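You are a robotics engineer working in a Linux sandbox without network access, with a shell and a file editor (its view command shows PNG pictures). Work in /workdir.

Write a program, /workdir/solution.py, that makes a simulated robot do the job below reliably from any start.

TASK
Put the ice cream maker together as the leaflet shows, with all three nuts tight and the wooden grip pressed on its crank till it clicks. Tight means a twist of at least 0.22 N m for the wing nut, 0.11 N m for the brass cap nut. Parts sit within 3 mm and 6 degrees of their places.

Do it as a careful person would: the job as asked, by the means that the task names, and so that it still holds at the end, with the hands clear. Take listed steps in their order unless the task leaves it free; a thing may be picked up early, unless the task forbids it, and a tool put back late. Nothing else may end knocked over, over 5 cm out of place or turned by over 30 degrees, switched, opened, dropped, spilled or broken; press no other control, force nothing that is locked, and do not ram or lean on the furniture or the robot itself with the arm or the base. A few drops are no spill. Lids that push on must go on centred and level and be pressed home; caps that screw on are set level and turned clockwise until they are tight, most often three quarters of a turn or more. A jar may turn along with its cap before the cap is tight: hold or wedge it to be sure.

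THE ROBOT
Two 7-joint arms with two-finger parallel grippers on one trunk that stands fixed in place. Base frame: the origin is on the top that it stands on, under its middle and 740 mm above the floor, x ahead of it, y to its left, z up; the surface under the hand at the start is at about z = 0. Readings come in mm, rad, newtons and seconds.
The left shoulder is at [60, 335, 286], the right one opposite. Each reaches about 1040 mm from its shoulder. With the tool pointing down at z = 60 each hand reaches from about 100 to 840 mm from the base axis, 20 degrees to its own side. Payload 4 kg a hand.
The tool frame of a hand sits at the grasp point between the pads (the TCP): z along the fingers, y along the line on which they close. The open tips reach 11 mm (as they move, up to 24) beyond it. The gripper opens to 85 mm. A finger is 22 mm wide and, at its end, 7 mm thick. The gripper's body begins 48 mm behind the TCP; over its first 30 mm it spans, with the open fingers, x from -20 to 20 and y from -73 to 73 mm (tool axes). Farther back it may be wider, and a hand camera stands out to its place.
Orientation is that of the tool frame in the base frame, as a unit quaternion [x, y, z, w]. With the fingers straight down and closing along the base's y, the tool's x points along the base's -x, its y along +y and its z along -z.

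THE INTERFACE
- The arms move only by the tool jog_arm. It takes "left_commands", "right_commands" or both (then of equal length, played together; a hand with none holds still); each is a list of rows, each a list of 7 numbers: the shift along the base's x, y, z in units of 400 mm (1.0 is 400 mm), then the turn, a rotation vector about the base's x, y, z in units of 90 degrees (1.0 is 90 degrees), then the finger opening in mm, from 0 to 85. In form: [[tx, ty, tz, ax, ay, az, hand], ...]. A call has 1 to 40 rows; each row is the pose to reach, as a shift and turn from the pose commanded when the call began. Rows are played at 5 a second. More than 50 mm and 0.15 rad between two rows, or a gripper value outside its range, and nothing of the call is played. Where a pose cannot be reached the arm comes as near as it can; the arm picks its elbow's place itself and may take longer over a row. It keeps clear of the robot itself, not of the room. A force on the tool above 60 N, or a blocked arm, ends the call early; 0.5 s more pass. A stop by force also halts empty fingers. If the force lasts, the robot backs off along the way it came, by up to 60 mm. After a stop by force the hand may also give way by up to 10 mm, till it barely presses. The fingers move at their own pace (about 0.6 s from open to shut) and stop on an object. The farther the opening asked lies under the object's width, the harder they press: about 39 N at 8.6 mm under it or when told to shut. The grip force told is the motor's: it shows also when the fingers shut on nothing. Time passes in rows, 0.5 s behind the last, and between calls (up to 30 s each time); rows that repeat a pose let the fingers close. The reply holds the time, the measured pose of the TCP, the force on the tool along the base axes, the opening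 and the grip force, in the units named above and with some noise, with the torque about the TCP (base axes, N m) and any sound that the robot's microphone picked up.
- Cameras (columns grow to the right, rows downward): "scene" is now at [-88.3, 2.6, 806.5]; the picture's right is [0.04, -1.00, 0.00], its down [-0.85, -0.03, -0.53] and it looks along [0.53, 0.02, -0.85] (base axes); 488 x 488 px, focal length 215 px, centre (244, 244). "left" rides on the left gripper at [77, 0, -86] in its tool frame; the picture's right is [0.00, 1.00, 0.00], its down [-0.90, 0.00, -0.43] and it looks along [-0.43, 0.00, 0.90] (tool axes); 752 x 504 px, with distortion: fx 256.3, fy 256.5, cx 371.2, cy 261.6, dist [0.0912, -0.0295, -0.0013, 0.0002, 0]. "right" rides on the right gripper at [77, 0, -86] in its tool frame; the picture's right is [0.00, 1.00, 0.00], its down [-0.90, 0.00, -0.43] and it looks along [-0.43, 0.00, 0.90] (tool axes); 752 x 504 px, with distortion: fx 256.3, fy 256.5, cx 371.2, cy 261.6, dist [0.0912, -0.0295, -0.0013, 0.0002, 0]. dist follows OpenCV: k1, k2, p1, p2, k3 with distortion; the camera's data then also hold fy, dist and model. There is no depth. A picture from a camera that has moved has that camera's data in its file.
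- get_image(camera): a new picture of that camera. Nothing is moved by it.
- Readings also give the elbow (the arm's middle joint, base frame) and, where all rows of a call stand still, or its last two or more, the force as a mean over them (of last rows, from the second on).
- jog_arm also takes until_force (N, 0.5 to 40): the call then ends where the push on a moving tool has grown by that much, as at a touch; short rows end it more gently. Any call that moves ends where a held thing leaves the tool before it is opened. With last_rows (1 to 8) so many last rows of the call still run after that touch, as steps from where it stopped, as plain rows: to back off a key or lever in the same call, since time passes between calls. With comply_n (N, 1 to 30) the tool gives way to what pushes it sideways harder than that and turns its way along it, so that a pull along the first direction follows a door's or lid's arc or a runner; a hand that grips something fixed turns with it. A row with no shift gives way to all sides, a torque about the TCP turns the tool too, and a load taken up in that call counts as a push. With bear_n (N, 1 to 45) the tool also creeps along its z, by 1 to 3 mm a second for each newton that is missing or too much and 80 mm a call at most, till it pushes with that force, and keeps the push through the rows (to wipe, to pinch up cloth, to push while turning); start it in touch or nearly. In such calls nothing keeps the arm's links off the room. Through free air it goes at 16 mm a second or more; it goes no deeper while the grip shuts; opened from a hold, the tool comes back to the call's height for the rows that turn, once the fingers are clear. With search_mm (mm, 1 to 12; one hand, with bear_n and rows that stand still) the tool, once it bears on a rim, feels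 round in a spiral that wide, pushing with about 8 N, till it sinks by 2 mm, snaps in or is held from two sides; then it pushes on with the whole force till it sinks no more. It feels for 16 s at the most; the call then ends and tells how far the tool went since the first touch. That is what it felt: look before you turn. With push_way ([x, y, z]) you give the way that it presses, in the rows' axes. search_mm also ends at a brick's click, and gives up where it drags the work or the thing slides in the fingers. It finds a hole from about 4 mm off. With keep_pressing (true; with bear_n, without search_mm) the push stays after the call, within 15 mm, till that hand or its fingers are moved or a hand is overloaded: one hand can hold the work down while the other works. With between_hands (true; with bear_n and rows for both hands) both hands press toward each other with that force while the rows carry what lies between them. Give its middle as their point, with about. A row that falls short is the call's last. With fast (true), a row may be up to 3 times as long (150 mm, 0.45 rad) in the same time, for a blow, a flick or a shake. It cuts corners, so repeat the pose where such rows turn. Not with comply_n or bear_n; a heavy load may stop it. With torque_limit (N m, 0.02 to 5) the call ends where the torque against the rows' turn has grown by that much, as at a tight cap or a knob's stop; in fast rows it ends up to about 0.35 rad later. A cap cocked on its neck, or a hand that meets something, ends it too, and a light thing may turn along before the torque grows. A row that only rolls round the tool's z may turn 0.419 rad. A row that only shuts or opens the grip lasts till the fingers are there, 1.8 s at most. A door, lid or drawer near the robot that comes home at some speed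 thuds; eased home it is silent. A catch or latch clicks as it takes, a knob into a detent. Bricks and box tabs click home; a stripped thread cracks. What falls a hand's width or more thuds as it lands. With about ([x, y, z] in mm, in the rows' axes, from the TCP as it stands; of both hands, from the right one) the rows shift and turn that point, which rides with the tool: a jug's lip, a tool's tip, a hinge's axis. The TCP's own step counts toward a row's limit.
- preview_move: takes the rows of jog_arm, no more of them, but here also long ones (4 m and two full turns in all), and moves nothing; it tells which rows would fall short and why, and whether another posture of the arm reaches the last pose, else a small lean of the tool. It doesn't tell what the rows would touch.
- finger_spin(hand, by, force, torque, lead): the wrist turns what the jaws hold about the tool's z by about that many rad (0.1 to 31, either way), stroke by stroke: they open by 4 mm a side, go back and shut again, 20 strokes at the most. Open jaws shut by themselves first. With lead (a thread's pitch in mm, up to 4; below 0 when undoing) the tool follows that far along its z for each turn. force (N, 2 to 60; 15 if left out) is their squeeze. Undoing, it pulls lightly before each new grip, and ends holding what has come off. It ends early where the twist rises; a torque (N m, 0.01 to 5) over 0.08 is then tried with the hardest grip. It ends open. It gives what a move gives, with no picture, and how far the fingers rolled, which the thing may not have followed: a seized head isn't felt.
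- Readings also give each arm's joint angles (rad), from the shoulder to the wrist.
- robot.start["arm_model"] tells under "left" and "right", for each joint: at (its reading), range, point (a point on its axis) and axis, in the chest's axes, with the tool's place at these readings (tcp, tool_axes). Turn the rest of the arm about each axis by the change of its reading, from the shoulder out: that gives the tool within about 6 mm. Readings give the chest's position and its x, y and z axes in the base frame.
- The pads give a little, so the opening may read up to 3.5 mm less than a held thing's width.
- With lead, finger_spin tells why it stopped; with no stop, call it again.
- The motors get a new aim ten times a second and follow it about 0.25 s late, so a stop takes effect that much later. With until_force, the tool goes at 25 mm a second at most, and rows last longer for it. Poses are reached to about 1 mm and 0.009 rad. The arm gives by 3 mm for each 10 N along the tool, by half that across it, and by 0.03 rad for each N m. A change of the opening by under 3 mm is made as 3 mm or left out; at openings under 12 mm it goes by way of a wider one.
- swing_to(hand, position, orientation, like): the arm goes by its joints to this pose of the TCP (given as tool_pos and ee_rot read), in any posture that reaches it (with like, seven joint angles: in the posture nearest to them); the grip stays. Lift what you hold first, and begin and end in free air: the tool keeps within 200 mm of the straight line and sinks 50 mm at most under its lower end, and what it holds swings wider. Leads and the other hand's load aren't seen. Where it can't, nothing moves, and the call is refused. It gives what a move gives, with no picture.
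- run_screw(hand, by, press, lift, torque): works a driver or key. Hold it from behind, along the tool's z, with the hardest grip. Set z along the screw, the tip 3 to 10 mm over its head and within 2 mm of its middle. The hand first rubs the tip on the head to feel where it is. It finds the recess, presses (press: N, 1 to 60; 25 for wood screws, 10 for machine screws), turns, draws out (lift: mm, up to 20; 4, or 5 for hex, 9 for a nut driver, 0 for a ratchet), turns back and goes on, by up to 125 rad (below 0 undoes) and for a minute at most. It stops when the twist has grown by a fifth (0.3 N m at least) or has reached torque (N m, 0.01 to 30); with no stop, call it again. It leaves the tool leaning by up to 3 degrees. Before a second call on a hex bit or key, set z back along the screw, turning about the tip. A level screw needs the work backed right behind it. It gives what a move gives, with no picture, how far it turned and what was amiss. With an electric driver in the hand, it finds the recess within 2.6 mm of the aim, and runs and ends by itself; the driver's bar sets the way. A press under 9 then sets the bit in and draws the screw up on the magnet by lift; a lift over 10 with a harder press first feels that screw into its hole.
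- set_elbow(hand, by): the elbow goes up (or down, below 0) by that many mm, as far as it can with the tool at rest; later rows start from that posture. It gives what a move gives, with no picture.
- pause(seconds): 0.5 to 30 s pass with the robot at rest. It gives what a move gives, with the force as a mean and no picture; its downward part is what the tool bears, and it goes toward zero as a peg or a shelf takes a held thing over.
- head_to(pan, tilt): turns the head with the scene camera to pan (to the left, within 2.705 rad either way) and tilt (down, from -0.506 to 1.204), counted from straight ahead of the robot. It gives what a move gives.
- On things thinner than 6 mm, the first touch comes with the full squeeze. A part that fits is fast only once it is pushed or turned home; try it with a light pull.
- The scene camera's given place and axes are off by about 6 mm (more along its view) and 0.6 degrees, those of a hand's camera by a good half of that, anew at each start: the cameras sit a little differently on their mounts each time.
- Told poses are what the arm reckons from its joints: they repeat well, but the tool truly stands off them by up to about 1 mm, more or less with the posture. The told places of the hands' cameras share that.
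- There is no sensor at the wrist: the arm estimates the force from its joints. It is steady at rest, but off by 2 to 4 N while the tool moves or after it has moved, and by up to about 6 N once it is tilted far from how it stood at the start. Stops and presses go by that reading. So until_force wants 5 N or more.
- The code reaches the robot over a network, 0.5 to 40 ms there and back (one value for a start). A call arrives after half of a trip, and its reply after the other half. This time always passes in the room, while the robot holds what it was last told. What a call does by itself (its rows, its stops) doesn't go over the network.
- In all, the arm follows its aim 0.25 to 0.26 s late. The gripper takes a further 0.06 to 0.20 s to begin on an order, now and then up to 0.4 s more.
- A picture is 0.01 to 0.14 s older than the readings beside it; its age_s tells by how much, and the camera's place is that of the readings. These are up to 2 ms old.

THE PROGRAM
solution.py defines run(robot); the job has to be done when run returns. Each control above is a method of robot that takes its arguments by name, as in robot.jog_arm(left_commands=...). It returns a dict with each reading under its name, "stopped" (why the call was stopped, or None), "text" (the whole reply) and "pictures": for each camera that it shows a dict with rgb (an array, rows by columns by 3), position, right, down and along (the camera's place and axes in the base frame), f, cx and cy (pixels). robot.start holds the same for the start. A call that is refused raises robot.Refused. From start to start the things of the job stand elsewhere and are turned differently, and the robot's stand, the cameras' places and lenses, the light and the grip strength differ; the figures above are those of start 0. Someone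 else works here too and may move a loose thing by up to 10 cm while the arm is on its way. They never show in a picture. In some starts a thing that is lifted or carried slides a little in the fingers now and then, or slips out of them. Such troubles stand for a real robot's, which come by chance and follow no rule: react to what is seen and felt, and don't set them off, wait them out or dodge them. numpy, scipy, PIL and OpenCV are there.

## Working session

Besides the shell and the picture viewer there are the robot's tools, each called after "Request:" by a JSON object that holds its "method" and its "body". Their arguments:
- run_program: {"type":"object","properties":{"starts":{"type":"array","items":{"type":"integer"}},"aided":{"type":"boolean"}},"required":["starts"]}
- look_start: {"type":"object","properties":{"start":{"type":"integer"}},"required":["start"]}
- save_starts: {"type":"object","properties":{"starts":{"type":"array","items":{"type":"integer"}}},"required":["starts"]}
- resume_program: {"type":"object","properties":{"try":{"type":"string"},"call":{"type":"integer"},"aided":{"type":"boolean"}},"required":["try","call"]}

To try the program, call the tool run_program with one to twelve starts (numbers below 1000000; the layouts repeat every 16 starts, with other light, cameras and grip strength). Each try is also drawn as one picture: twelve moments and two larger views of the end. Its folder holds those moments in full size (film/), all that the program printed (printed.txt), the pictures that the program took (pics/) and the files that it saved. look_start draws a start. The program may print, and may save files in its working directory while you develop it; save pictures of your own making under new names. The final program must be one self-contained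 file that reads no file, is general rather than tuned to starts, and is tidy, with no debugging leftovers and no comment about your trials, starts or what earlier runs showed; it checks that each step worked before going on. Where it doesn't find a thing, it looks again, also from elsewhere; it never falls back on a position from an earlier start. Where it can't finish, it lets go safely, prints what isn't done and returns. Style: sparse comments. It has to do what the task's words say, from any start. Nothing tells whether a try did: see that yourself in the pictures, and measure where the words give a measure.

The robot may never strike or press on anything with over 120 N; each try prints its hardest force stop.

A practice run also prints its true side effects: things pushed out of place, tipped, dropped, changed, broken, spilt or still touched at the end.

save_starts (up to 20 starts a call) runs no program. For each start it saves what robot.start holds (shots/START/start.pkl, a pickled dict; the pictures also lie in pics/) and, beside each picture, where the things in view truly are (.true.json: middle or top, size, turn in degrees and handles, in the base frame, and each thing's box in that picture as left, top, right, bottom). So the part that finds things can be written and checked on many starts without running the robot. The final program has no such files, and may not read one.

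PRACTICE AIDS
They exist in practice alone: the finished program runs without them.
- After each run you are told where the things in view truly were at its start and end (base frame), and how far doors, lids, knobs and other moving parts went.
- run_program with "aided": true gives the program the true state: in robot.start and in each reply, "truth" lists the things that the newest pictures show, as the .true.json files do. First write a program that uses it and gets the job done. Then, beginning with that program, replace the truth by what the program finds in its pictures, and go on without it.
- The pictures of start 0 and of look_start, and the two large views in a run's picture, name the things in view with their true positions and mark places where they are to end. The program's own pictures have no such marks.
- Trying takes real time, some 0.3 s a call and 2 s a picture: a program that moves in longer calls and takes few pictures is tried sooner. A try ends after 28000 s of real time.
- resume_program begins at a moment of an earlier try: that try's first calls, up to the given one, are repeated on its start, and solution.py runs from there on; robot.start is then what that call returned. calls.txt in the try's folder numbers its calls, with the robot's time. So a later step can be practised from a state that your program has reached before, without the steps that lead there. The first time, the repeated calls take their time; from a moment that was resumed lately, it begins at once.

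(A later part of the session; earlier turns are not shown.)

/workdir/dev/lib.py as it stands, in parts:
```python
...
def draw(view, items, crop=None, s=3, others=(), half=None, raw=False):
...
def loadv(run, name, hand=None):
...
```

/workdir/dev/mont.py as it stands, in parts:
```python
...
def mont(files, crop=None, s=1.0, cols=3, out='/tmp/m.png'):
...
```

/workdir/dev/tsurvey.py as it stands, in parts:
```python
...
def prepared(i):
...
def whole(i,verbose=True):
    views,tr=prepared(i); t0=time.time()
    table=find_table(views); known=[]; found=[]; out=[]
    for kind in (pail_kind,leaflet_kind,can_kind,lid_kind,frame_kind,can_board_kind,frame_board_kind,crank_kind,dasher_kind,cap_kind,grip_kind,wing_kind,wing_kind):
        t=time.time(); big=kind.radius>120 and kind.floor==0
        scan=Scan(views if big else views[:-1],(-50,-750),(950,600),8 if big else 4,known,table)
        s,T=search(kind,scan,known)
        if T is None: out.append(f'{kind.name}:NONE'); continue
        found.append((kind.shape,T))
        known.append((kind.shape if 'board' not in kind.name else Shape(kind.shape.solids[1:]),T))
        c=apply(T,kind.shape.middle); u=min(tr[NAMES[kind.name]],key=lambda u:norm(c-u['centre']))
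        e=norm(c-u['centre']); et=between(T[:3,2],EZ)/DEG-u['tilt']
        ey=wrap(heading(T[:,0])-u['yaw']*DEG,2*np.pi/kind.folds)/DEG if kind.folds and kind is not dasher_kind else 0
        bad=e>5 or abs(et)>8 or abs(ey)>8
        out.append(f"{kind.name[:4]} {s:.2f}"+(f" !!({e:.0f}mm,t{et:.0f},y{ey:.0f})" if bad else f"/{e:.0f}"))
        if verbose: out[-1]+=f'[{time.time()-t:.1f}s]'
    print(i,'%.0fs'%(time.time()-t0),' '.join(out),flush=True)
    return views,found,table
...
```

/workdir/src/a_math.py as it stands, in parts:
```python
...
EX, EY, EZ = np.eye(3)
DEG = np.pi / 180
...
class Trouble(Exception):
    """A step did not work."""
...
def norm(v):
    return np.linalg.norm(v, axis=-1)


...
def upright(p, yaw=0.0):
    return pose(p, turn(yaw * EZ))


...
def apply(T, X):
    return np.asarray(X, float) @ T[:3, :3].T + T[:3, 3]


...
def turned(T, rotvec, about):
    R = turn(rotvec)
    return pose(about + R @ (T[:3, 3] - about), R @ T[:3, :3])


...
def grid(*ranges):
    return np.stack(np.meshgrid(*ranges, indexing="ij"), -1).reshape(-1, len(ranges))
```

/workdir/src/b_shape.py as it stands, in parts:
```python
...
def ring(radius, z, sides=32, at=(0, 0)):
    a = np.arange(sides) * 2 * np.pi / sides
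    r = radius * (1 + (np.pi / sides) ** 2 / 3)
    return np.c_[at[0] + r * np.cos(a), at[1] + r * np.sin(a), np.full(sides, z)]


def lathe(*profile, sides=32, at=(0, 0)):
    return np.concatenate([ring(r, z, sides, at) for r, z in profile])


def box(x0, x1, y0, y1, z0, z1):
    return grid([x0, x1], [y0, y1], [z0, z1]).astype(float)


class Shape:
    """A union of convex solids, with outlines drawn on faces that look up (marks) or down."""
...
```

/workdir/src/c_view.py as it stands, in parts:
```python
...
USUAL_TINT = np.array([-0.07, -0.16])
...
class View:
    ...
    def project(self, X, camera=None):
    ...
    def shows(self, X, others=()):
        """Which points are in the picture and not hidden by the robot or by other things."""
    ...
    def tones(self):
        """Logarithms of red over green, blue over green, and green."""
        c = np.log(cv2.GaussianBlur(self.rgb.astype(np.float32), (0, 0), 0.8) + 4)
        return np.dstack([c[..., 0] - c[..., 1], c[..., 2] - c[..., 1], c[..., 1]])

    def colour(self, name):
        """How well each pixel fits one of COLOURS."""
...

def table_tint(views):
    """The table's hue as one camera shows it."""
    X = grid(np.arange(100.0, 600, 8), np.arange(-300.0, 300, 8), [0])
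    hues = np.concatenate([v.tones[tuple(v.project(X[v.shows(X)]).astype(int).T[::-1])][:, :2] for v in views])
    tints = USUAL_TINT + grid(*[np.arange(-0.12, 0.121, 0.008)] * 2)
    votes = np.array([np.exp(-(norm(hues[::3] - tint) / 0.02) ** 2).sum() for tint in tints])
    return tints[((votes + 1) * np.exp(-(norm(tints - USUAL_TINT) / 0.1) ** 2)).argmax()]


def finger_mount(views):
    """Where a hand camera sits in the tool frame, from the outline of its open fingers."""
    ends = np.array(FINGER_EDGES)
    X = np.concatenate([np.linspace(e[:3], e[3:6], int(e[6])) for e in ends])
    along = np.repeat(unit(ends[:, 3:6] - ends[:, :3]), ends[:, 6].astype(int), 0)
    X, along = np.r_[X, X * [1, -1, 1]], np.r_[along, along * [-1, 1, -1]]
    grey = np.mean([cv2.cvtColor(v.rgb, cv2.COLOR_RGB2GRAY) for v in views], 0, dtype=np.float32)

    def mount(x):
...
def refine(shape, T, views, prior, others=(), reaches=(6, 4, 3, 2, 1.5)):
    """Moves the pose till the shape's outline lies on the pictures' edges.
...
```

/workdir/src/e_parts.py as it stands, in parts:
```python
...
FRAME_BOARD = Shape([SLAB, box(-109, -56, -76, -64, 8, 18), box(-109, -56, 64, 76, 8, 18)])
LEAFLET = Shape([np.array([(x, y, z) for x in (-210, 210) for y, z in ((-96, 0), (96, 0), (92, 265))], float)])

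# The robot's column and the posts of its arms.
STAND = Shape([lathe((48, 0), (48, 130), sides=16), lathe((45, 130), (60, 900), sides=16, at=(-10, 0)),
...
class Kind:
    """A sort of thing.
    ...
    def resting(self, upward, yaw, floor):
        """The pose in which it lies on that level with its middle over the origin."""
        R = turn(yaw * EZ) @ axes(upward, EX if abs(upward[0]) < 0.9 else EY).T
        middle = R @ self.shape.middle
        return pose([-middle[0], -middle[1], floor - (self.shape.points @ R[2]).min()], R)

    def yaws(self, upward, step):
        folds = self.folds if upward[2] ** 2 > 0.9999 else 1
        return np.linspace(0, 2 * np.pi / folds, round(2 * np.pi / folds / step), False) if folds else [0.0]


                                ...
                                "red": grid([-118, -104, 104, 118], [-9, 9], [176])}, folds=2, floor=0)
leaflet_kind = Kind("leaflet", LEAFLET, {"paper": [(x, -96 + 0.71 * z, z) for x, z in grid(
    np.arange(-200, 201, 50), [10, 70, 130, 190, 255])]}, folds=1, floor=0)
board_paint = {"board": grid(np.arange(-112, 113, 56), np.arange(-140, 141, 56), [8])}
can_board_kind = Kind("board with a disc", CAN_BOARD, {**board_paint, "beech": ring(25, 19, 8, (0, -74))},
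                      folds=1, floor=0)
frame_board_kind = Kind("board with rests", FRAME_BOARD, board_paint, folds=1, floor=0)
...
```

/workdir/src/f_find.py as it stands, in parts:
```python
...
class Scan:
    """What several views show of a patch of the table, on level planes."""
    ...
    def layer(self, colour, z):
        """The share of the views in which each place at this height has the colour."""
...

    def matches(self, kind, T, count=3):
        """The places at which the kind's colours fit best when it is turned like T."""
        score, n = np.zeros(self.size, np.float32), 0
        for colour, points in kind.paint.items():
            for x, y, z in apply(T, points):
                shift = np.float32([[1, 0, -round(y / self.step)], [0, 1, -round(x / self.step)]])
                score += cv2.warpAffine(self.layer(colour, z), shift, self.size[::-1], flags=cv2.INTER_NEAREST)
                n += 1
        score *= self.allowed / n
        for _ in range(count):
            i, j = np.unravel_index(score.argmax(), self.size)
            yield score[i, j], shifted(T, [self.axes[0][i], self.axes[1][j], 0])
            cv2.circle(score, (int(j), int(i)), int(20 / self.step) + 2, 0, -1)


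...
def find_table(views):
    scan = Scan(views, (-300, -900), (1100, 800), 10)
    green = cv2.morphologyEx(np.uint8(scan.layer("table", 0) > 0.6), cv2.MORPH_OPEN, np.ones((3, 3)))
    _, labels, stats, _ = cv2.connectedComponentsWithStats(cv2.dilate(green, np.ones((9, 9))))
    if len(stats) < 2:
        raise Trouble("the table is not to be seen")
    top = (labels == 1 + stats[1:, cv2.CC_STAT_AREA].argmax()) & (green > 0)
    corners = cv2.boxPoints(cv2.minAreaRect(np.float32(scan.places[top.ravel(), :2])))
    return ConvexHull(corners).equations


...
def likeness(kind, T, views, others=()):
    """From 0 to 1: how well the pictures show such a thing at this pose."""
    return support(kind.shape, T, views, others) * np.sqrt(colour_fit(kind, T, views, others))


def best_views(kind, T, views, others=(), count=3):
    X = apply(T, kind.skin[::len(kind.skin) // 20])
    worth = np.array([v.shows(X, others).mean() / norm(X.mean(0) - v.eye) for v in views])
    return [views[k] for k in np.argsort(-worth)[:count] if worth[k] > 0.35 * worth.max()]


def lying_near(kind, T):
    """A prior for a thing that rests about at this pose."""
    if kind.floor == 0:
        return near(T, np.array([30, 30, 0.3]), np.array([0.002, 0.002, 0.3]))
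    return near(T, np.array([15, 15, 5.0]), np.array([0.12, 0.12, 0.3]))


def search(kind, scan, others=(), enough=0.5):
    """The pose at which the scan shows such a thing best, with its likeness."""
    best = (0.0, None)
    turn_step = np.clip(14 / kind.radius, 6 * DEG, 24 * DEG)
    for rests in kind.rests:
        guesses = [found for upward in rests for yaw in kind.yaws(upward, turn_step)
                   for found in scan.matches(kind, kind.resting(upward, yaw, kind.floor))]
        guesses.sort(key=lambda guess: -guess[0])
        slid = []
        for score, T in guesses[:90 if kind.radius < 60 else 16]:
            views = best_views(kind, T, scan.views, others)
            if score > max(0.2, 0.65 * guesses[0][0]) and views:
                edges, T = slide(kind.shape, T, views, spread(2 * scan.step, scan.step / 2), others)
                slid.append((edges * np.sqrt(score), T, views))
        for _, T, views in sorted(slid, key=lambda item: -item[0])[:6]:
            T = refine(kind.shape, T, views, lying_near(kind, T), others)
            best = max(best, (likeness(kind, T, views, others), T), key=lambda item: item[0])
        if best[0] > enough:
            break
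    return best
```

```bash
cd /workdir && export OMP_NUM_THREADS=1 OPENBLAS_NUM_THREADS=1; (python3 dev/tsurvey.py 17 18 19 20 21 22 23 > /tmp/a.txt & python3 dev/tsurvey.py 24 25 26 27 28 29 30 31 > /tmp/b.txt; wait); cat /tmp/a.txt /tmp/b.txt
```

```text
17 10s pail 0.86/1 leaf 0.44 !!(13mm,t0,y177) can 0.83/1 lid 0.88/1 fram 0.93/0 boar 0.93 !!(541mm,t0,y0) boar 0.90/1 cran 0.82/1 dash 0.73/1 cap  0.70/1 grip 0.41 !!(551mm,t15,y0) wing 0.76/1 wing 0.75/1
18 12s pail 0.86/1 leaf 0.34 !!(776mm,t0,y-24) can 0.87/1 lid 0.28 !!(759mm,t9,y0) fram 0.00 !!(707mm,t0,y-13) boar 0.81/1 boar 0.68/0 cran 0.45 !!(713mm,t95,y30) dash 0.72/0 cap  0.64/2 grip 0.58/4 wing 0.50 !!(648mm,t37,y72) wing 0.37 !!(639mm,t37,y7)
19 10s pail 0.90/1 leaf 0.48 !!(2mm,t0,y-180) can 0.80 !!(6mm,t4,y0) lid 0.92/1 fram 0.92/1 boar 0.87 !!(542mm,t0,y0) boar 0.92/1 cran 0.85/1 dash 0.79/1 cap  0.78/2 grip 0.68 !!(6mm,t-4,y0) wing 0.76 !!(2mm,t6,y12) wing 0.72/1
20 10s pail 0.85/1 leaf 0.53 !!(3mm,t0,y-179) can 0.78/3 lid 0.86/2 fram 0.88/2 boar 0.90/2 boar 0.84/1 cran 0.78/2 dash 0.51/3 cap  0.74/2 grip 0.76/3 wing 0.83/1 wing 0.78/2
21 11s pail 0.87/1 leaf 0.47 !!(66mm,t0,y177) can 0.95/1 lid 0.42 !!(442mm,t161,y0) frame:NONE boar 0.80/1 boar 0.77/1 cran 0.41 !!(687mm,t97,y19) dash 0.74/1 cap nut:NONE grip 0.37 !!(744mm,t16,y0) wing 0.36 !!(835mm,t-88,y42) wing 0.31 !!(784mm,t89,y-37)
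22 13s pail 0.75/1 leaf 0.33 !!(702mm,t0,y16) can 0.85/5 lid 0.29 !!(404mm,t162,y0) fram 0.00 !!(688mm,t90,y-45) boar 0.96/1 boar 0.79 !!(1mm,t0,y-180) cran 0.39 !!(334mm,t83,y74) dash 0.69/0 cap  0.30 !!(471mm,t87,y0) grip 0.68 !!(6mm,t11,y0) wing 0.41 !!(501mm,t2,y39) wing 0.36 !!(584mm,t90,y-12)
23 16s pail 0.86/0 leaf 0.39 !!(730mm,t0,y-11) can 0.91/1 lid 0.91/2 fram 0.94/1 boar 0.85/0 boar 0.90/0 cran 0.77/1 dash 0.62/2 cap  0.72/1 grip 0.68/5 wing 0.81/3 wing 0.49 !!(741mm,t87,y50)
24 10s pail 0.89/1 leaf 0.56 !!(4mm,t0,y180) can 0.86/1 lid 0.90/1 fram 0.92/2 boar 0.87/1 boar 0.74/1 cran 0.81/1 dash 0.70/1 cap  0.67/2 grip 0.70/1 wing 0.75 !!(5mm,t34,y0) wing 0.49 !!(708mm,t89,y-73)
25 13s pail 0.87/1 leaf 0.35 !!(801mm,t0,y-14) can 0.87/0 lid 0.89/1 fram 0.94/3 boar 0.71 !!(2mm,t0,y180) boar 0.86/2 cran 0.75/2 dash 0.75/1 cap  0.57 !!(15mm,t88,y0) grip 0.59/2 wing 0.76/1 wing 0.47 !!(624mm,t-89,y5)
26 10s pail 0.88/1 leaf 0.62/1 can 0.72/3 lid 0.89/2 fram 0.92/1 boar 0.91 !!(537mm,t0,y0) boar 0.73 !!(537mm,t0,y0) cran 0.74/1 dash 0.70/1 cap  0.71/3 grip 0.44 !!(645mm,t-14,y0) wing 0.72/1 wing 0.70/1
27 15s pail 0.38 !!(147mm,t0,y-83) leaf 0.41 !!(187mm,t0,y-176) can 0.29 !!(334mm,t86,y0) lid:NONE fram 0.02 !!(531mm,t-7,y71) boar 0.37 !!(594mm,t0,y11) boar 0.46 !!(567mm,t0,y178) cran 0.31 !!(314mm,t2,y140) dash 0.38 !!(360mm,t11,y0) cap nut:NONE grip:NONE wing nut:NONE wing nut:NONE
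28 10s pail 0.86/1 leaf 0.54 !!(3mm,t0,y180) can 0.91/2 lid 0.91/3 fram 0.93/2 boar 0.87/1 boar 0.88/3 cran 0.83/3 dash 0.79/1 cap  0.73/1 grip 0.61 !!(10mm,t16,y0) wing 0.83/1 wing 0.51 !!(6mm,t37,y-4)
29 11s pail 0.84/0 leaf 0.40 !!(44mm,t0,y-175) can 0.92/1 lid 0.85/1 fram 0.92/1 boar 0.88/1 boar 0.90 !!(543mm,t0,y-3) cran 0.72/1 dash 0.73/1 cap  0.66 !!(4mm,t97,y0) grip 0.42 !!(486mm,t2,y0) wing 0.77/3 wing 0.77/1
30 10s pail 0.85/1 leaf 0.45 !!(65mm,t0,y177) can 0.87/4 lid 0.90/1 fram 0.92/1 boar 0.77 !!(1mm,t0,y-180) boar 0.88/1 cran 0.71/1 dash 0.82/2 cap  0.76/2 grip 0.83 !!(5mm,t-14,y0) wing 0.74/1 wing 0.72 !!(5mm,t-0,y-9)
31 9s pail 0.85/0 leaf 0.51 !!(1mm,t0,y179) can 0.79/3 lid 0.90/2 fram 0.92/1 boar 0.89/0 boar 0.75/0 cran 0.73/1 dash 0.68/1 cap  0.73/2 grip 0.48 !!(426mm,t4,y0) wing 0.79/2 wing 0.74/1
```

```bash
cd /workdir && cat > /tmp/t2.py <<'EOF'
__name__='x'
exec(open('/workdir/dev/tsurvey.py').read())
ims=[]
for i in (18,21,27,29):
    views,tr=prepared(i); table=find_table(views); print([v.tint for v in views[::3]])
    scan=Scan(views,(-300,-900),(1100,800),6,[],table)
    im=np.uint8(np.dstack([scan.layer('paper',100),scan.layer('table',0),scan.layer('board',8)])*255); im[scan.allowed==0]//=2
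    ims+=[cv2.resize(im[::-1,::-1],None,fx=1.4,fy=1.4)]
    v=views[-1]; ims.append(cv2.resize(np.uint8(np.dstack([v.colour('paper'),v.colour('table'),v.colour('board')])*255)[80:400],None,fx=.85,fy=.85))
    v=views[5]; ims.append(cv2.resize(np.uint8(np.dstack([v.colour('paper'),v.colour('table'),v.colour('board')])*255),None,fx=.55,fy=.55))
    ims.append(cv2.resize(v.rgb[...,::-1],None,fx=.55,fy=.55))
mont(ims,cols=4,s=.9)
EOF
python3 /tmp/t2.py
```

```text
[array([-0.07, -0.13]), array([-0.07, -0.13]), array([-0.05, -0.1 ])]
[array([-0.08, -0.14]), array([-0.08, -0.14]), array([-0.05, -0.15])]
[array([-0.04, -0.14]), array([-0.04, -0.14]), array([-0.08, -0.15])]
[array([ 0.01, -0.18]), array([ 0.01, -0.18]), array([-0.03, -0.18])]
```

View /tmp/m.png

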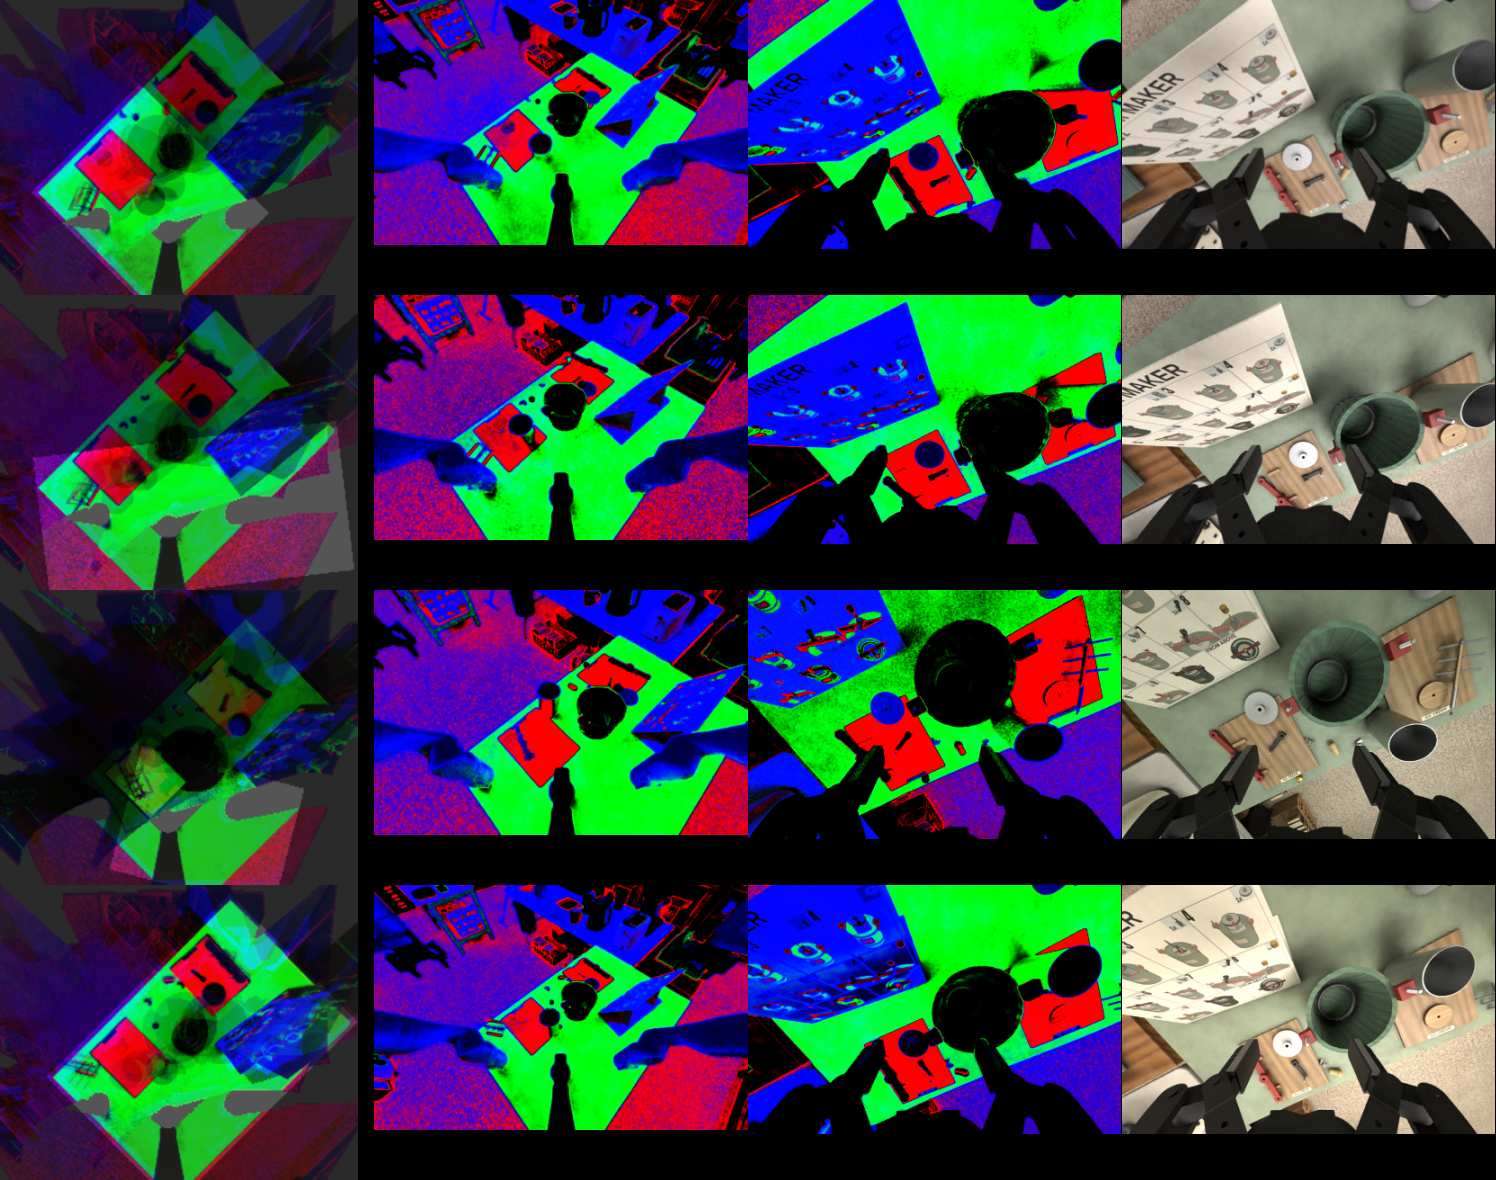

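```bash
cd /workdir && python3 - <<'EOF'
p='src/c_view.py'; s=open(p).read()
i=s.index('def table_tint'); j=s.index('def finger_mount')
s=s[:i]+'''def table_tint(views):
    """The table's hue as one camera shows it: the one that has the boards' hue beside it."""
    X = grid(np.arange(100.0, 700, 6), np.arange(-350.0, 350, 6), [0])
    hues = np.concatenate([v.tones[tuple(v.project(X[v.shows(X)]).astype(int).T[::-1])][:, :2] for v in views])
    bins = np.arange(-0.7025, 0.7, 0.005)
    votes = np.histogram2d(*hues.T, [bins, bins])[0]
    boards = np.roll(cv2.GaussianBlur(votes, (0, 0), 7), (-44, 10), (0, 1))
    tints = grid(bins[1:], bins[1:]) - 0.0025
    votes = cv2.GaussianBlur(votes, (0, 0), 3) * np.sqrt(boards + 0.01)
    return tints[(votes.ravel() * np.exp(-(norm(tints - USUAL_TINT) / 0.3) ** 2)).argmax()]


'''+s[j:]
open(p,'w').write(s)
p='src/f_find.py'; s=open(p).read()
i=s.index('    green = cv2.morph'); j=s.index('    corners = cv2.boxP')
s=s[:i]+'''    green = cv2.morphologyEx(np.uint8(scan.layer("table", 0) > 0.55), cv2.MORPH_OPEN, np.ones((3, 3)))
    _, labels, stats, _ = cv2.connectedComponentsWithStats(green)
    top = (stats[labels, cv2.CC_STAT_AREA] > 100) & (green > 0)
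    if not top.any():
        raise Trouble("the table is not to be seen")
'''+s[j:]
open(p,'w').write(s)
p='src/e_parts.py'; s=open(p).read()
i=s.index('LEAFLET ='); j=s.index('# The robot')
s=s[:i]+'''LEAFLET = Shape([np.r_[box(-210, 210, -96, -94, 0, 1), box(-210, 210, 90, 92, 264, 265)],
                 box(-210, 210, -94, 96, 0, 2)])

'''+s[j:]
open(p,'w').write(s)
EOF
cat > dev/both.sh <<'EOF'
cd /workdir; export OMP_NUM_THREADS=1 OPENBLAS_NUM_THREADS=1; (python3 $1 16 17 18 19 20 21 22 23 > /tmp/a.txt 2>&1 & python3 $1 24 25 26 27 28 29 30 31 > /tmp/b.txt 2>&1; wait); cat /tmp/a.txt /tmp/b.txt
EOF
sed -i 's/bad=e>5 or abs(et)>8 or abs(ey)>8/bad=(e>7 or abs(et)>10 or abs(ey)>15) and not ("board" in kind.name and 500<e<600 and abs(ey)<9)/; s/else f"\/{e:.0f}"/else ""/' dev/tsurvey.py; sh dev/both.sh dev/tsurvey.py
```

```text
16 9s pail 0.87 leaf 0.76 can 0.91 lid 0.92 fram 0.92 boar 0.84 boar 0.87 cran 0.83 dash 0.74 cap  0.78 grip 0.79 wing 0.81 wing 0.70
17 9s pail 0.86 leaf 0.49 !!(17mm,t0,y-172) can 0.86 lid 0.88 fram 0.93 boar 0.92 boar 0.89 cran 0.84 dash 0.74 cap  0.67 !!(6mm,t98,y0) grip 0.40 !!(554mm,t14,y0) wing 0.78 wing 0.72
18 9s pail 0.86 leaf 0.36 !!(777mm,t0,y-24) can 0.87 lid 0.89 fram 0.93 boar 0.80 boar 0.70 cran 0.74 dash 0.72 cap  0.62 grip 0.58 wing 0.76 wing 0.44 !!(9mm,t88,y-58)
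19 9s pail 0.90 leaf 0.82 can 0.79 lid 0.91 fram 0.92 boar 0.88 boar 0.92 cran 0.85 dash 0.78 cap  0.79 grip 0.49 !!(446mm,t5,y0) wing 0.76 wing 0.72
20 9s pail 0.85 leaf 0.55 !!(3mm,t0,y178) can 0.79 lid 0.87 fram 0.88 boar 0.90 boar 0.84 cran 0.79 dash 0.52 cap  0.74 grip 0.76 wing 0.83 wing 0.78
21 9s pail 0.87 leaf 0.50 !!(36mm,t0,y178) can 0.94 lid 0.91 fram 0.92 boar 0.80 boar 0.90 cran 0.77 dash 0.74 cap  0.64 !!(3mm,t87,y0) grip 0.61 wing 0.76 !!(4mm,t32,y2) wing 0.78
22 9s pail 0.75 leaf 0.48 !!(111mm,t0,y179) can 0.85 lid 0.92 fram 0.92 boar 0.87 boar 0.90 cran 0.80 dash 0.72 cap  0.83 grip 0.70 !!(6mm,t11,y0) wing 0.76 wing 0.69
23 13s pail 0.86 leaf 0.41 !!(3mm,t0,y169) can 0.90 lid 0.91 fram 0.94 boar 0.85 boar 0.90 cran 0.78 dash 0.35 !!(564mm,t20,y0) cap  0.72 grip 0.40 !!(541mm,t19,y0) wing 0.81 wing 0.77
24 10s pail 0.89 leaf 0.63 !!(2mm,t0,y180) can 0.87 lid 0.90 fram 0.92 boar 0.87 boar 0.74 cran 0.81 dash 0.70 cap  0.67 grip 0.70 wing 0.75 !!(5mm,t34,y0) wing 0.49 !!(5mm,t3,y30)
25 12s pail 0.87 leaf 0.36 !!(755mm,t0,y16) can 0.87 lid 0.90 fram 0.94 boar 0.71 !!(2mm,t0,y180) boar 0.86 cran 0.76 dash 0.76 cap  0.66 !!(2mm,t178,y0) grip 0.60 wing 0.76 wing 0.46 !!(10mm,t89,y-24)
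26 9s pail 0.89 leaf 0.61 can 0.71 lid 0.89 fram 0.92 boar 0.91 boar 0.73 cran 0.74 dash 0.70 cap  0.71 grip 0.42 !!(647mm,t3,y0) wing 0.72 wing 0.70
27 9s pail 0.90 leaf 0.47 !!(3mm,t0,y-176) can 0.86 lid 0.89 fram 0.93 boar 0.85 boar 0.88 cran 0.79 dash 0.74 cap  0.76 grip 0.76 wing 0.69 wing 0.64
28 9s pail 0.86 leaf 0.61 !!(2mm,t0,y-179) can 0.91 lid 0.91 fram 0.93 boar 0.87 boar 0.88 cran 0.83 dash 0.79 cap  0.73 grip 0.76 wing 0.83 wing 0.52 !!(6mm,t37,y-4)
29 10s pail 0.84 leaf 0.42 !!(44mm,t0,y-175) can 0.92 lid 0.85 fram 0.92 boar 0.88 boar 0.90 cran 0.71 dash 0.74 cap  0.66 !!(4mm,t97,y0) grip 0.42 !!(486mm,t2,y0) wing 0.79 wing 0.77
30 14s pail 0.85 leaf 0.48 !!(64mm,t0,y177) can 0.88 lid 0.90 fram 0.92 boar 0.76 !!(1mm,t0,y-180) boar 0.88 cran 0.72 dash 0.39 !!(751mm,t-37,y0) cap  0.76 grip 0.82 !!(5mm,t-14,y0) wing 0.74 wing 0.73
31 8s pail 0.85 leaf 0.56 !!(1mm,t0,y179) can 0.79 lid 0.90 fram 0.92 boar 0.89 boar 0.75 cran 0.73 dash 0.69 cap  0.73 grip 0.44 !!(475mm,t12,y0) wing 0.79 wing 0.75
```

```bash
cd /workdir && cat > /tmp/t2.py <<'EOF'
__name__='x'
exec(open('/workdir/dev/tsurvey.py').read())
ims=[]
for i,name,col in [(17,'crank grip','beech'),(19,'crank grip','beech'),(23,'crank grip','beech'),(26,'crank grip','beech'),(29,'crank grip','beech'),(31,'crank grip','beech'),(17,'brass cap nut','brass'),(21,'brass cap nut','brass'),(29,'brass cap nut','brass'),(23,'dasher','beech'),(30,'dasher','beech'),(20,'dasher','beech')]:
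    views,tr=prepared(i); c=np.array(tr[name][0]['centre']); v=min([v for v in views[:-1] if v.shows(c[None])[0]],key=lambda v:norm(v.eye-c))
    u=v.project(c).astype(int); h=70 if name=='dasher' else 28; cr=lambda a: cv2.resize(cv2.getRectSubPix(a,(2*h,2*h),(float(u[0]),float(u[1]))),(196,196),interpolation=cv2.INTER_CUBIC)
    ims+=[cr(v.rgb[...,::-1].copy()),cr(np.uint8(np.dstack([v.colour('steel'),v.colour(col),v.colour('board')])*255))]
    t=v.tones[u[1]-3:u[1]+4,u[0]-3:u[0]+4].reshape(-1,3); print(i,name,v.tint,np.median(t[:,:2],0)-v.tint,np.exp(np.median(t[:,2])))
mont(ims,cols=8)
EOF
python3 /tmp/t2.py
```

```text
17 crank grip [-0.08 -0.19] [ 0.22 -0.19] 201.23846
19 crank grip [-0.14 -0.1 ] [ 0.27 -0.23] 177.0776
23 crank grip [-0.07 -0.12] [ 0.18 -0.2 ] 228.31757
26 crank grip [-0.04 -0.15] [ 0.22 -0.16] 193.92848
29 crank grip [ 0.01 -0.18] [ 0.26 -0.23] 180.12425
31 crank grip [-0.07 -0.17] [ 0.23 -0.17] 183.12663
17 brass cap nut [-0.08 -0.19] [ 0.24 -0.54] 180.61673
21 brass cap nut [-0.07 -0.13] [ 0.25 -0.55] 158.7249
29 brass cap nut [ 0.01 -0.18] [ 0.29 -0.67] 138.74658
23 dasher [-0.07 -0.12] [0.06 0.09] 109.830986
30 dasher [-0.03 -0.21] [0.06 0.16] 198.4682
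20 dasher [-0.04 -0.16] [0.05 0.16] 57.965405
```

View /tmp/m.png

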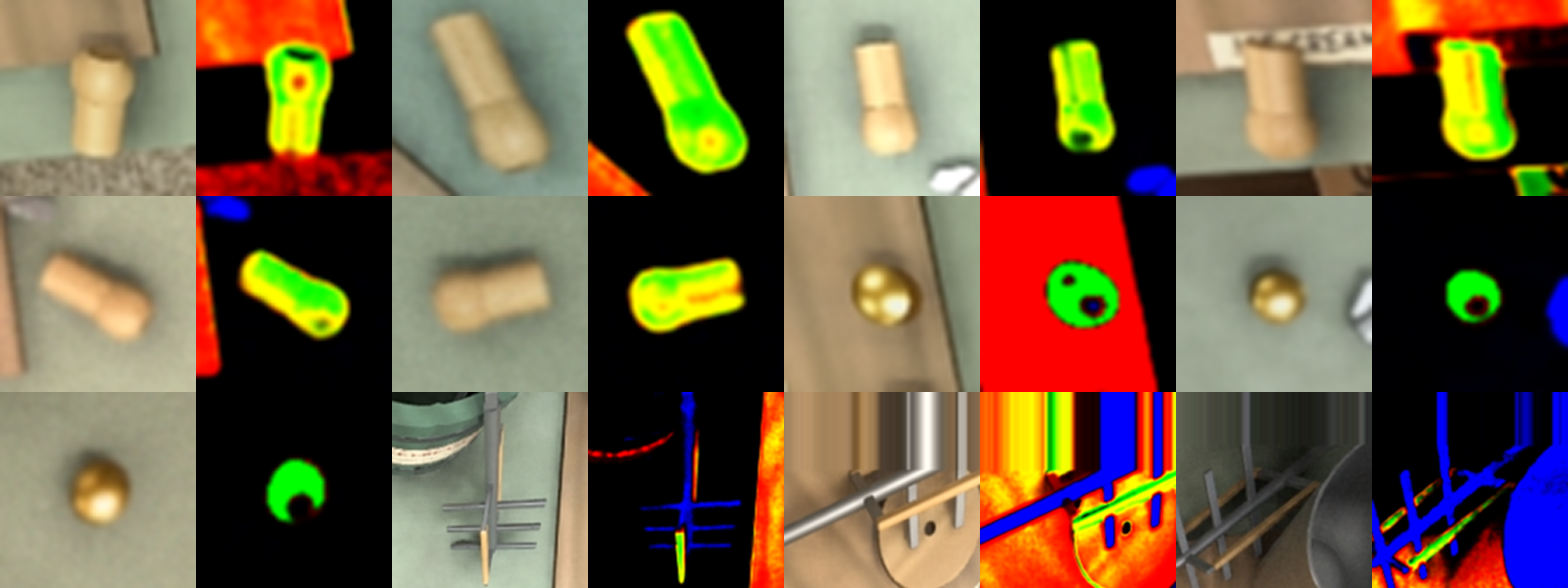

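```bash
cd /workdir && python3 - <<'EOF'
p='src/f_find.py'; s=open(p).read()
i=s.index('    def matches'); j=s.index('        for _ in range(count)')
s=s[:i]+'''    def mean_at(self, colour, points):
        total = 0
        for x, y, z in points:
            shift = np.float32([[1, 0, -round(y / self.step)], [0, 1, -round(x / self.step)]])
            total += cv2.warpAffine(self.layer(colour, z), shift, self.size[::-1], flags=cv2.INTER_NEAREST)
        return total / len(points)

    def matches(self, kind, T, count):
        """The places at which the kind, turned like T, has its colours within it and not around it."""
        score = np.average([self.mean_at(colour, apply(T, points)) for colour, points in kind.paint.items()],
                           0, [len(points) for points in kind.paint.values()]).astype(np.float32)
        ways, corners = ring(1, 0, 10), apply(T, kind.shape.points)
        around = corners[(corners @ ways.T).argmax(0)] + (5 + 1.5 * self.step) * ways
        score = (score - 0.5 * self.mean_at(next(iter(kind.paint)), around)) * self.allowed
'''+s[j:]
s=s.replace('''        guesses = [found for upward in rests for yaw in kind.yaws(upward, turn_step)
                   for found in scan.matches(kind, kind.resting(upward, yaw, kind.floor))]
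''','''        turns = [kind.resting(upward, yaw, kind.floor) for upward in rests for yaw in kind.yaws(upward, turn_step)]
        count = max(3 if kind.radius < 60 else 1, 10 // len(turns))
        guesses = [found for T in turns for found in scan.matches(kind, T, count)]
''')
s=s.replace("90 if kind.radius < 60 else 16]","90 if kind.radius < 60 else 30]")
s=s.replace("max(0.2, 0.65 * guesses[0][0])","max(0.12, 0.55 * guesses[0][0])")
s=s.replace("if best[0] > enough:","if best[0] > enough:")
open(p,'w').write(s)
EOF
sed -i "s/print(i,'%.0fs'%(time.time()-t0),/print(i,'%.0fs'%(time.time()-t0),np.sort(-table[:,2]).round(),/" dev/tsurvey.py; sh dev/both.sh dev/tsurvey.py
```

```text
16 11s [290. 304. 516. 891.] pail 0.87 leaf 0.58 !!(7mm,t0,y3) can 0.91 lid 0.92 fram 0.93 boar 0.84 boar 0.78 !!(1mm,t0,y-180) cran 0.83 dash 0.74 cap  0.78 grip 0.79 wing 0.81 wing 0.70
17 11s [255. 346. 467. 940.] pail 0.86 leaf 0.83 can 0.86 lid 0.88 fram 0.93 boar 0.92 boar 0.73 cran 0.84 dash 0.74 cap  0.69 grip 0.74 wing 0.78 wing 0.72
18 11s [262. 304. 566. 898.] pail 0.86 leaf 0.46 !!(5mm,t0,y180) can 0.87 lid 0.89 fram 0.93 boar 0.80 boar 0.70 cran 0.74 dash 0.72 cap  0.62 grip 0.58 wing 0.77 wing 0.76
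19 11s [304. 403. 417. 891.] pail 0.90 leaf 0.82 can 0.81 lid 0.92 fram 0.92 boar 0.88 boar 0.92 cran 0.85 dash 0.78 cap  0.79 grip 0.83 wing 0.76 wing 0.72
20 17s [304. 354. 467. 891.] pail 0.85 leaf 0.69 can 0.86 lid 0.87 fram 0.88 boar 0.90 boar 0.79 !!(2mm,t0,y-180) cran 0.79 dash 0.47 !!(34mm,t-4,y0) cap  0.74 grip 0.76 wing 0.83 wing 0.78
21 11s [247. 304. 566. 884.] pail 0.87 leaf 0.49 !!(25mm,t0,y2) can 0.91 lid 0.91 fram 0.92 boar 0.81 !!(1mm,t0,y180) boar 0.78 cran 0.77 dash 0.74 cap  0.71 grip 0.61 wing 0.76 !!(4mm,t32,y2) wing 0.78
22 10s [240. 304. 566. 884.] pail 0.75 leaf 0.67 can 0.85 lid 0.92 fram 0.92 boar 0.87 boar 0.78 cran 0.80 dash 0.72 cap  0.83 grip 0.70 !!(6mm,t11,y0) wing 0.76 wing 0.69
23 17s [304. 311. 516. 884.] pail 0.86 leaf 0.48 !!(116mm,t0,y-94) can 0.83 lid 0.91 fram 0.94 boar 0.89 boar 0.75 cran 0.78 dash 0.68 cap  0.72 grip 0.80 wing 0.81 wing 0.77
24 11s [247. 304. 566. 891.] pail 0.89 leaf 0.65 !!(0mm,t0,y180) can 0.87 lid 0.90 fram 0.92 boar 0.87 boar 0.74 cran 0.81 dash 0.70 cap  0.66 grip 0.70 wing 0.75 !!(5mm,t34,y0) wing 0.69
25 11s [233. 311. 566. 891.] pail 0.87 leaf 0.54 !!(1mm,t0,y179) can 0.87 lid 0.90 fram 0.94 boar 0.78 boar 0.69 cran 0.76 dash 0.74 cap  0.61 grip 0.60 wing 0.76 wing 0.72
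26 10s [255. 396. 417. 940.] pail 0.89 leaf 0.62 can 0.71 lid 0.89 fram 0.92 boar 0.91 boar 0.73 cran 0.74 dash 0.70 cap  0.71 grip 0.75 wing 0.72 wing 0.66
27 11s [255. 396. 417. 940.] pail 0.90 leaf 0.79 can 0.86 lid 0.89 fram 0.93 boar 0.85 boar 0.88 cran 0.79 dash 0.74 cap  0.76 grip 0.76 wing 0.69 wing 0.64
28 11s [304. 325. 467. 891.] pail 0.86 leaf 0.88 can 0.91 lid 0.91 fram 0.93 boar 0.87 boar 0.88 cran 0.83 dash 0.79 cap  0.73 grip 0.79 wing 0.82 wing 0.80
29 11s [255. 297. 516. 933.] pail 0.84 leaf 0.81 can 0.87 lid 0.85 fram 0.92 boar 0.88 boar 0.80 cran 0.71 dash 0.74 cap  0.76 grip 0.66 wing 0.77 wing 0.77
30 11s [233. 304. 566. 884.] pail 0.85 leaf 0.52 !!(4mm,t0,y-179) can 0.88 lid 0.90 fram 0.92 boar 0.76 boar 0.88 cran 0.71 dash 0.83 cap  0.76 grip 0.82 !!(5mm,t-14,y0) wing 0.74 wing 0.73
31 11s [255. 283. 516. 940.] pail 0.85 leaf 0.84 can 0.76 lid 0.90 fram 0.92 boar 0.89 boar 0.75 cran 0.73 dash 0.69 cap  0.73 grip 0.69 wing 0.79 wing 0.75
```

```bash
cd /workdir && python3 - <<'EOF'
p='src/f_find.py'; s=open(p).read()
i=s.index('        for _, T, views in sorted(slid'); j=s.index('        if best[0] > enough')
s=s[:i]+'''        fits = [fitted(kind, T, views, others) for _, T, views in sorted(slid, key=lambda item: -item[0])[:6]]
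        best = max([best, *fits], key=lambda fit: fit[0])
        if best[1] is not None:
            T = turned(best[1], np.pi * EZ, apply(best[1], kind.shape.middle))
            best = max(best, fitted(kind, T, best_views(kind, T, scan.views, others), others), key=lambda fit: fit[0])
'''+s[j:]
s=s.replace('''def search(''','''def fitted(kind, T, views, others=()):
    T = refine(kind.shape, T, views, lying_near(kind, T), others)
    return likeness(kind, T, views, others), T


def search(''')
open(p,'w').write(s)
p='src/e_parts.py'; s=open(p).read()
i=s.index('leaflet_kind ='); j=s.index('board_paint =')
s=s[:i]+'''leaflet_kind = Kind("leaflet", LEAFLET, {
    "paper": [(x, -96 + 0.71 * z, z) for x, z in grid(np.arange(-200, 201, 80), [10, 90, 170, 255])],
    "table": np.r_[grid(np.arange(-200, 201, 100), [-110, 110], [0]), grid([-224, 224], [-90, 0, 90], [0])]},
    folds=1, floor=0)
'''+s[j:]
open(p,'w').write(s)
EOF
sed -i "s/np.sort(-table\[:,2\]).round(),//" dev/tsurvey.py; sh dev/both.sh dev/tsurvey.py | sed 's/ lid.*fram 0...//; s/cran.*dash/dash/; s/ cap .*//'
```

```text
16 12s pail 0.87 leaf 0.67 can 0.91 boar 0.84 boar 0.78 !!(1mm,t0,y-180) dash 0.74
17 11s pail 0.86 leaf 0.72 can 0.88 boar 0.92 boar 0.73 dash 0.74
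18 11s pail 0.86 leaf 0.49 !!(18mm,t0,y-0) can 0.87 boar 0.80 boar 0.70 dash 0.72
19 11s pail 0.90 leaf 0.71 !!(8mm,t0,y0) can 0.81 boar 0.88 boar 0.92 dash 0.78
20 11s pail 0.85 leaf 0.67 can 0.86 boar 0.90 boar 0.79 !!(2mm,t0,y-180) dash 0.53 !!(38mm,t-5,y0)
21 11s pail 0.87 leaf 0.60 can 0.93 boar 0.80 boar 0.90 dash 0.74
22 11s pail 0.87 leaf 0.37 !!(57mm,t0,y9) can 0.92 boar 0.87 boar 0.91 dash 0.71
23 17s pail 0.87 leaf 0.67 !!(7mm,t0,y-2) can 0.83 boar 0.89 boar 0.75 dash 0.68
24 12s pail 0.89 leaf 0.56 !!(57mm,t0,y-0) can 0.87 boar 0.87 boar 0.74 dash 0.70
25 12s pail 0.88 leaf 0.73 can 0.87 boar 0.78 boar 0.69 dash 0.74
26 11s pail 0.89 leaf 0.50 !!(11mm,t0,y-0) can 0.72 boar 0.91 boar 0.73 dash 0.70
27 11s pail 0.90 leaf 0.66 !!(12mm,t0,y0) can 0.86 boar 0.85 boar 0.88 dash 0.74
28 11s pail 0.86 leaf 0.76 can 0.91 boar 0.87 boar 0.88 dash 0.79
29 11s pail 0.85 leaf 0.73 can 0.87 boar 0.88 boar 0.80 dash 0.74
30 11s pail 0.85 leaf 0.53 !!(79mm,t0,y0) can 0.91 boar 0.76 boar 0.89 dash 0.83
31 11s pail 0.85 leaf 0.72 can 0.76 boar 0.89 boar 0.75 dash 0.69
```

```bash
cd /workdir && cat > /tmp/t2.py <<'EOF'
__name__='x'
exec(open('/workdir/dev/tsurvey.py').read())
ims=[]
for i in (30,24):
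    views,tr=prepared(i); t=tr['ice cream maker leaflet'][0]; T=upright([*t['centre'][:2],0],t['yaw']*DEG)
    print([round(v.shows(apply(T,leaflet_kind.skin)).mean(),2) for v in views], fitted(leaflet_kind,T,best_views(leaflet_kind,T,views))[0])
    ims+=[draw(views[4],[(LEAFLET,T)],s=.65),draw(views[5],[(LEAFLET,T)],s=.65),draw(views[6],[(LEAFLET,T)],crop=[230,130,488,320],s=1.7)]
views,tr=prepared(16); t=[t for t in tr['ice cream parts board'] if t['centre'][1]<0][0]; T=upright([*t['centre'][:2],0],t['yaw']*DEG)
ims+=[draw(views[1],[(FRAME_BOARD,T)],crop=[0,0,300,220],s=1.5)]
views,found,table=whole(20,False)
ims+=[draw(views[2],found[8:9],crop=[330,0,630,220],s=1.5),draw(views[6],found[8:9],crop=[150,230,300,340],s=3)]
mont(ims,cols=3)
EOF
python3 /tmp/t2.py | cut -c1-100
```

```text
[np.float64(0.03), np.float64(0.01), np.float64(0.19), np.float64(0.0), np.float64(0.86), np.float64
[np.float64(0.2), np.float64(0.02), np.float64(0.15), np.float64(0.0), np.float64(0.65), np.float64(
20 11s pail 0.85 leaf 0.67 can 0.86 lid 0.90 fram 0.88 boar 0.90 boar 0.79 !!(2mm,t0,y-180) cran 0.7
```

View /tmp/m.png

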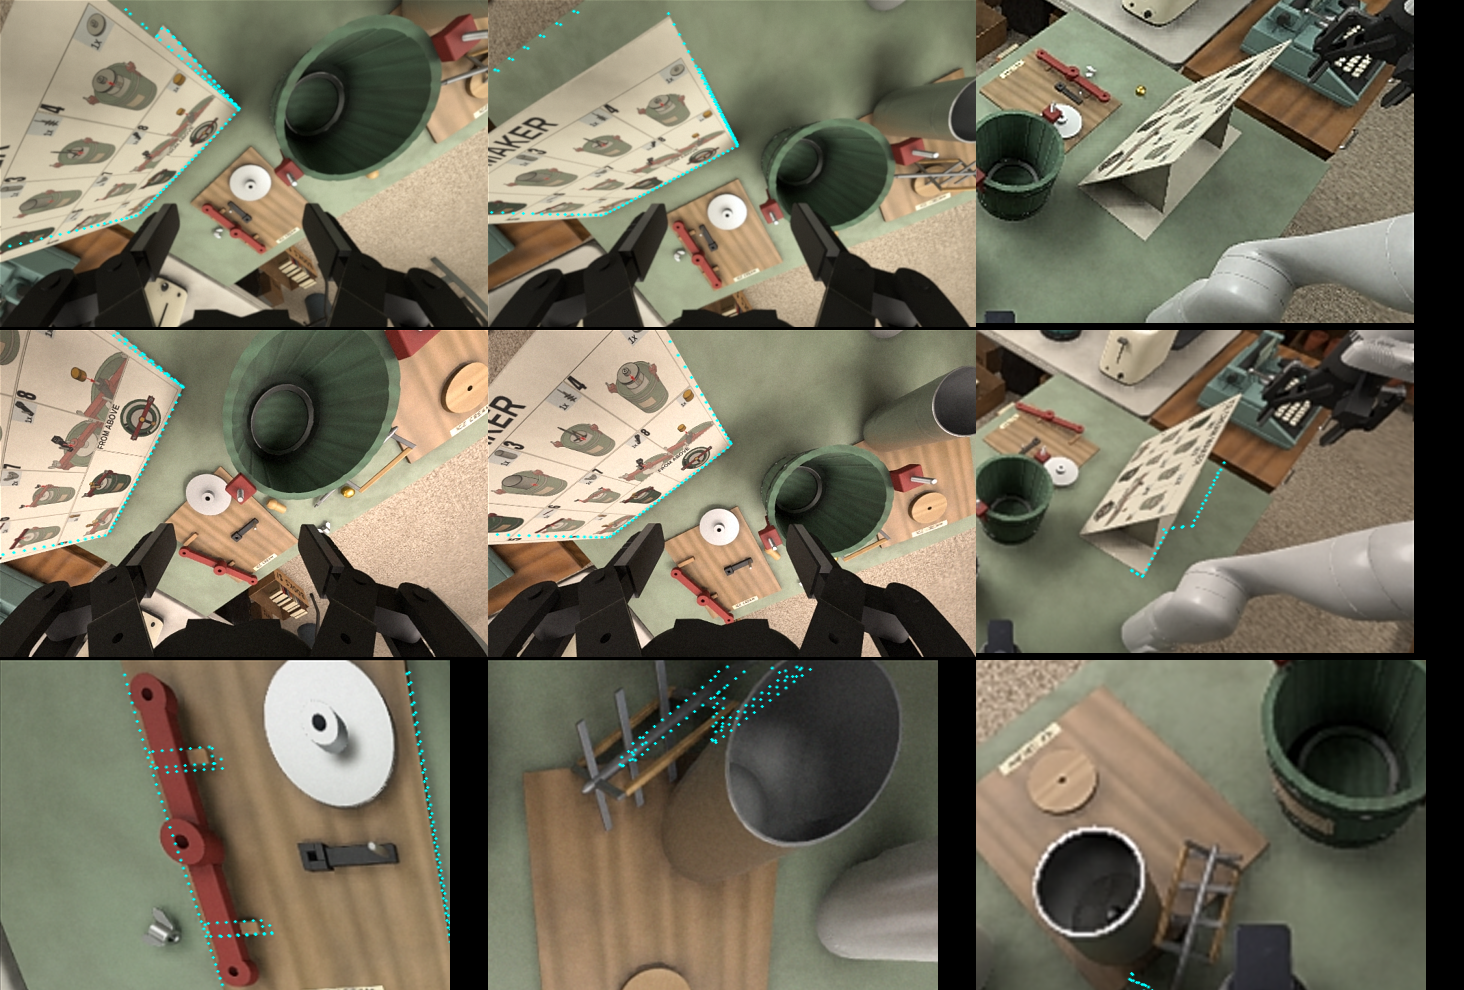

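```bash
cd /workdir && cat > /tmp/t2.py <<'EOF'
__name__='x'
exec(open('/workdir/dev/tsurvey.py').read())
S=Shape([lathe((42,0),(42,110),sides=24),box(-45,45,-32,32,110,260),box(-25,25,-22,22,260,700),*[lathe((46,0),(46,160),(46,340),sides=24,at=(60,y)) for y in (-330,330)]])
ims=[]
for r,n in (('003_start0','can0'),('003_start0','can1'),('007_start0','dash_c'),('006_start2','pail0')):
    v=loadv(r,n) if r[:3]!='007' else loadv(r,n,'left'); ims.append(draw(v,[(S,np.eye(4))],s=1))
mont(ims,cols=2)
EOF
python3 /tmp/t2.py | cut -c1-100
```

```text
(no output)
```

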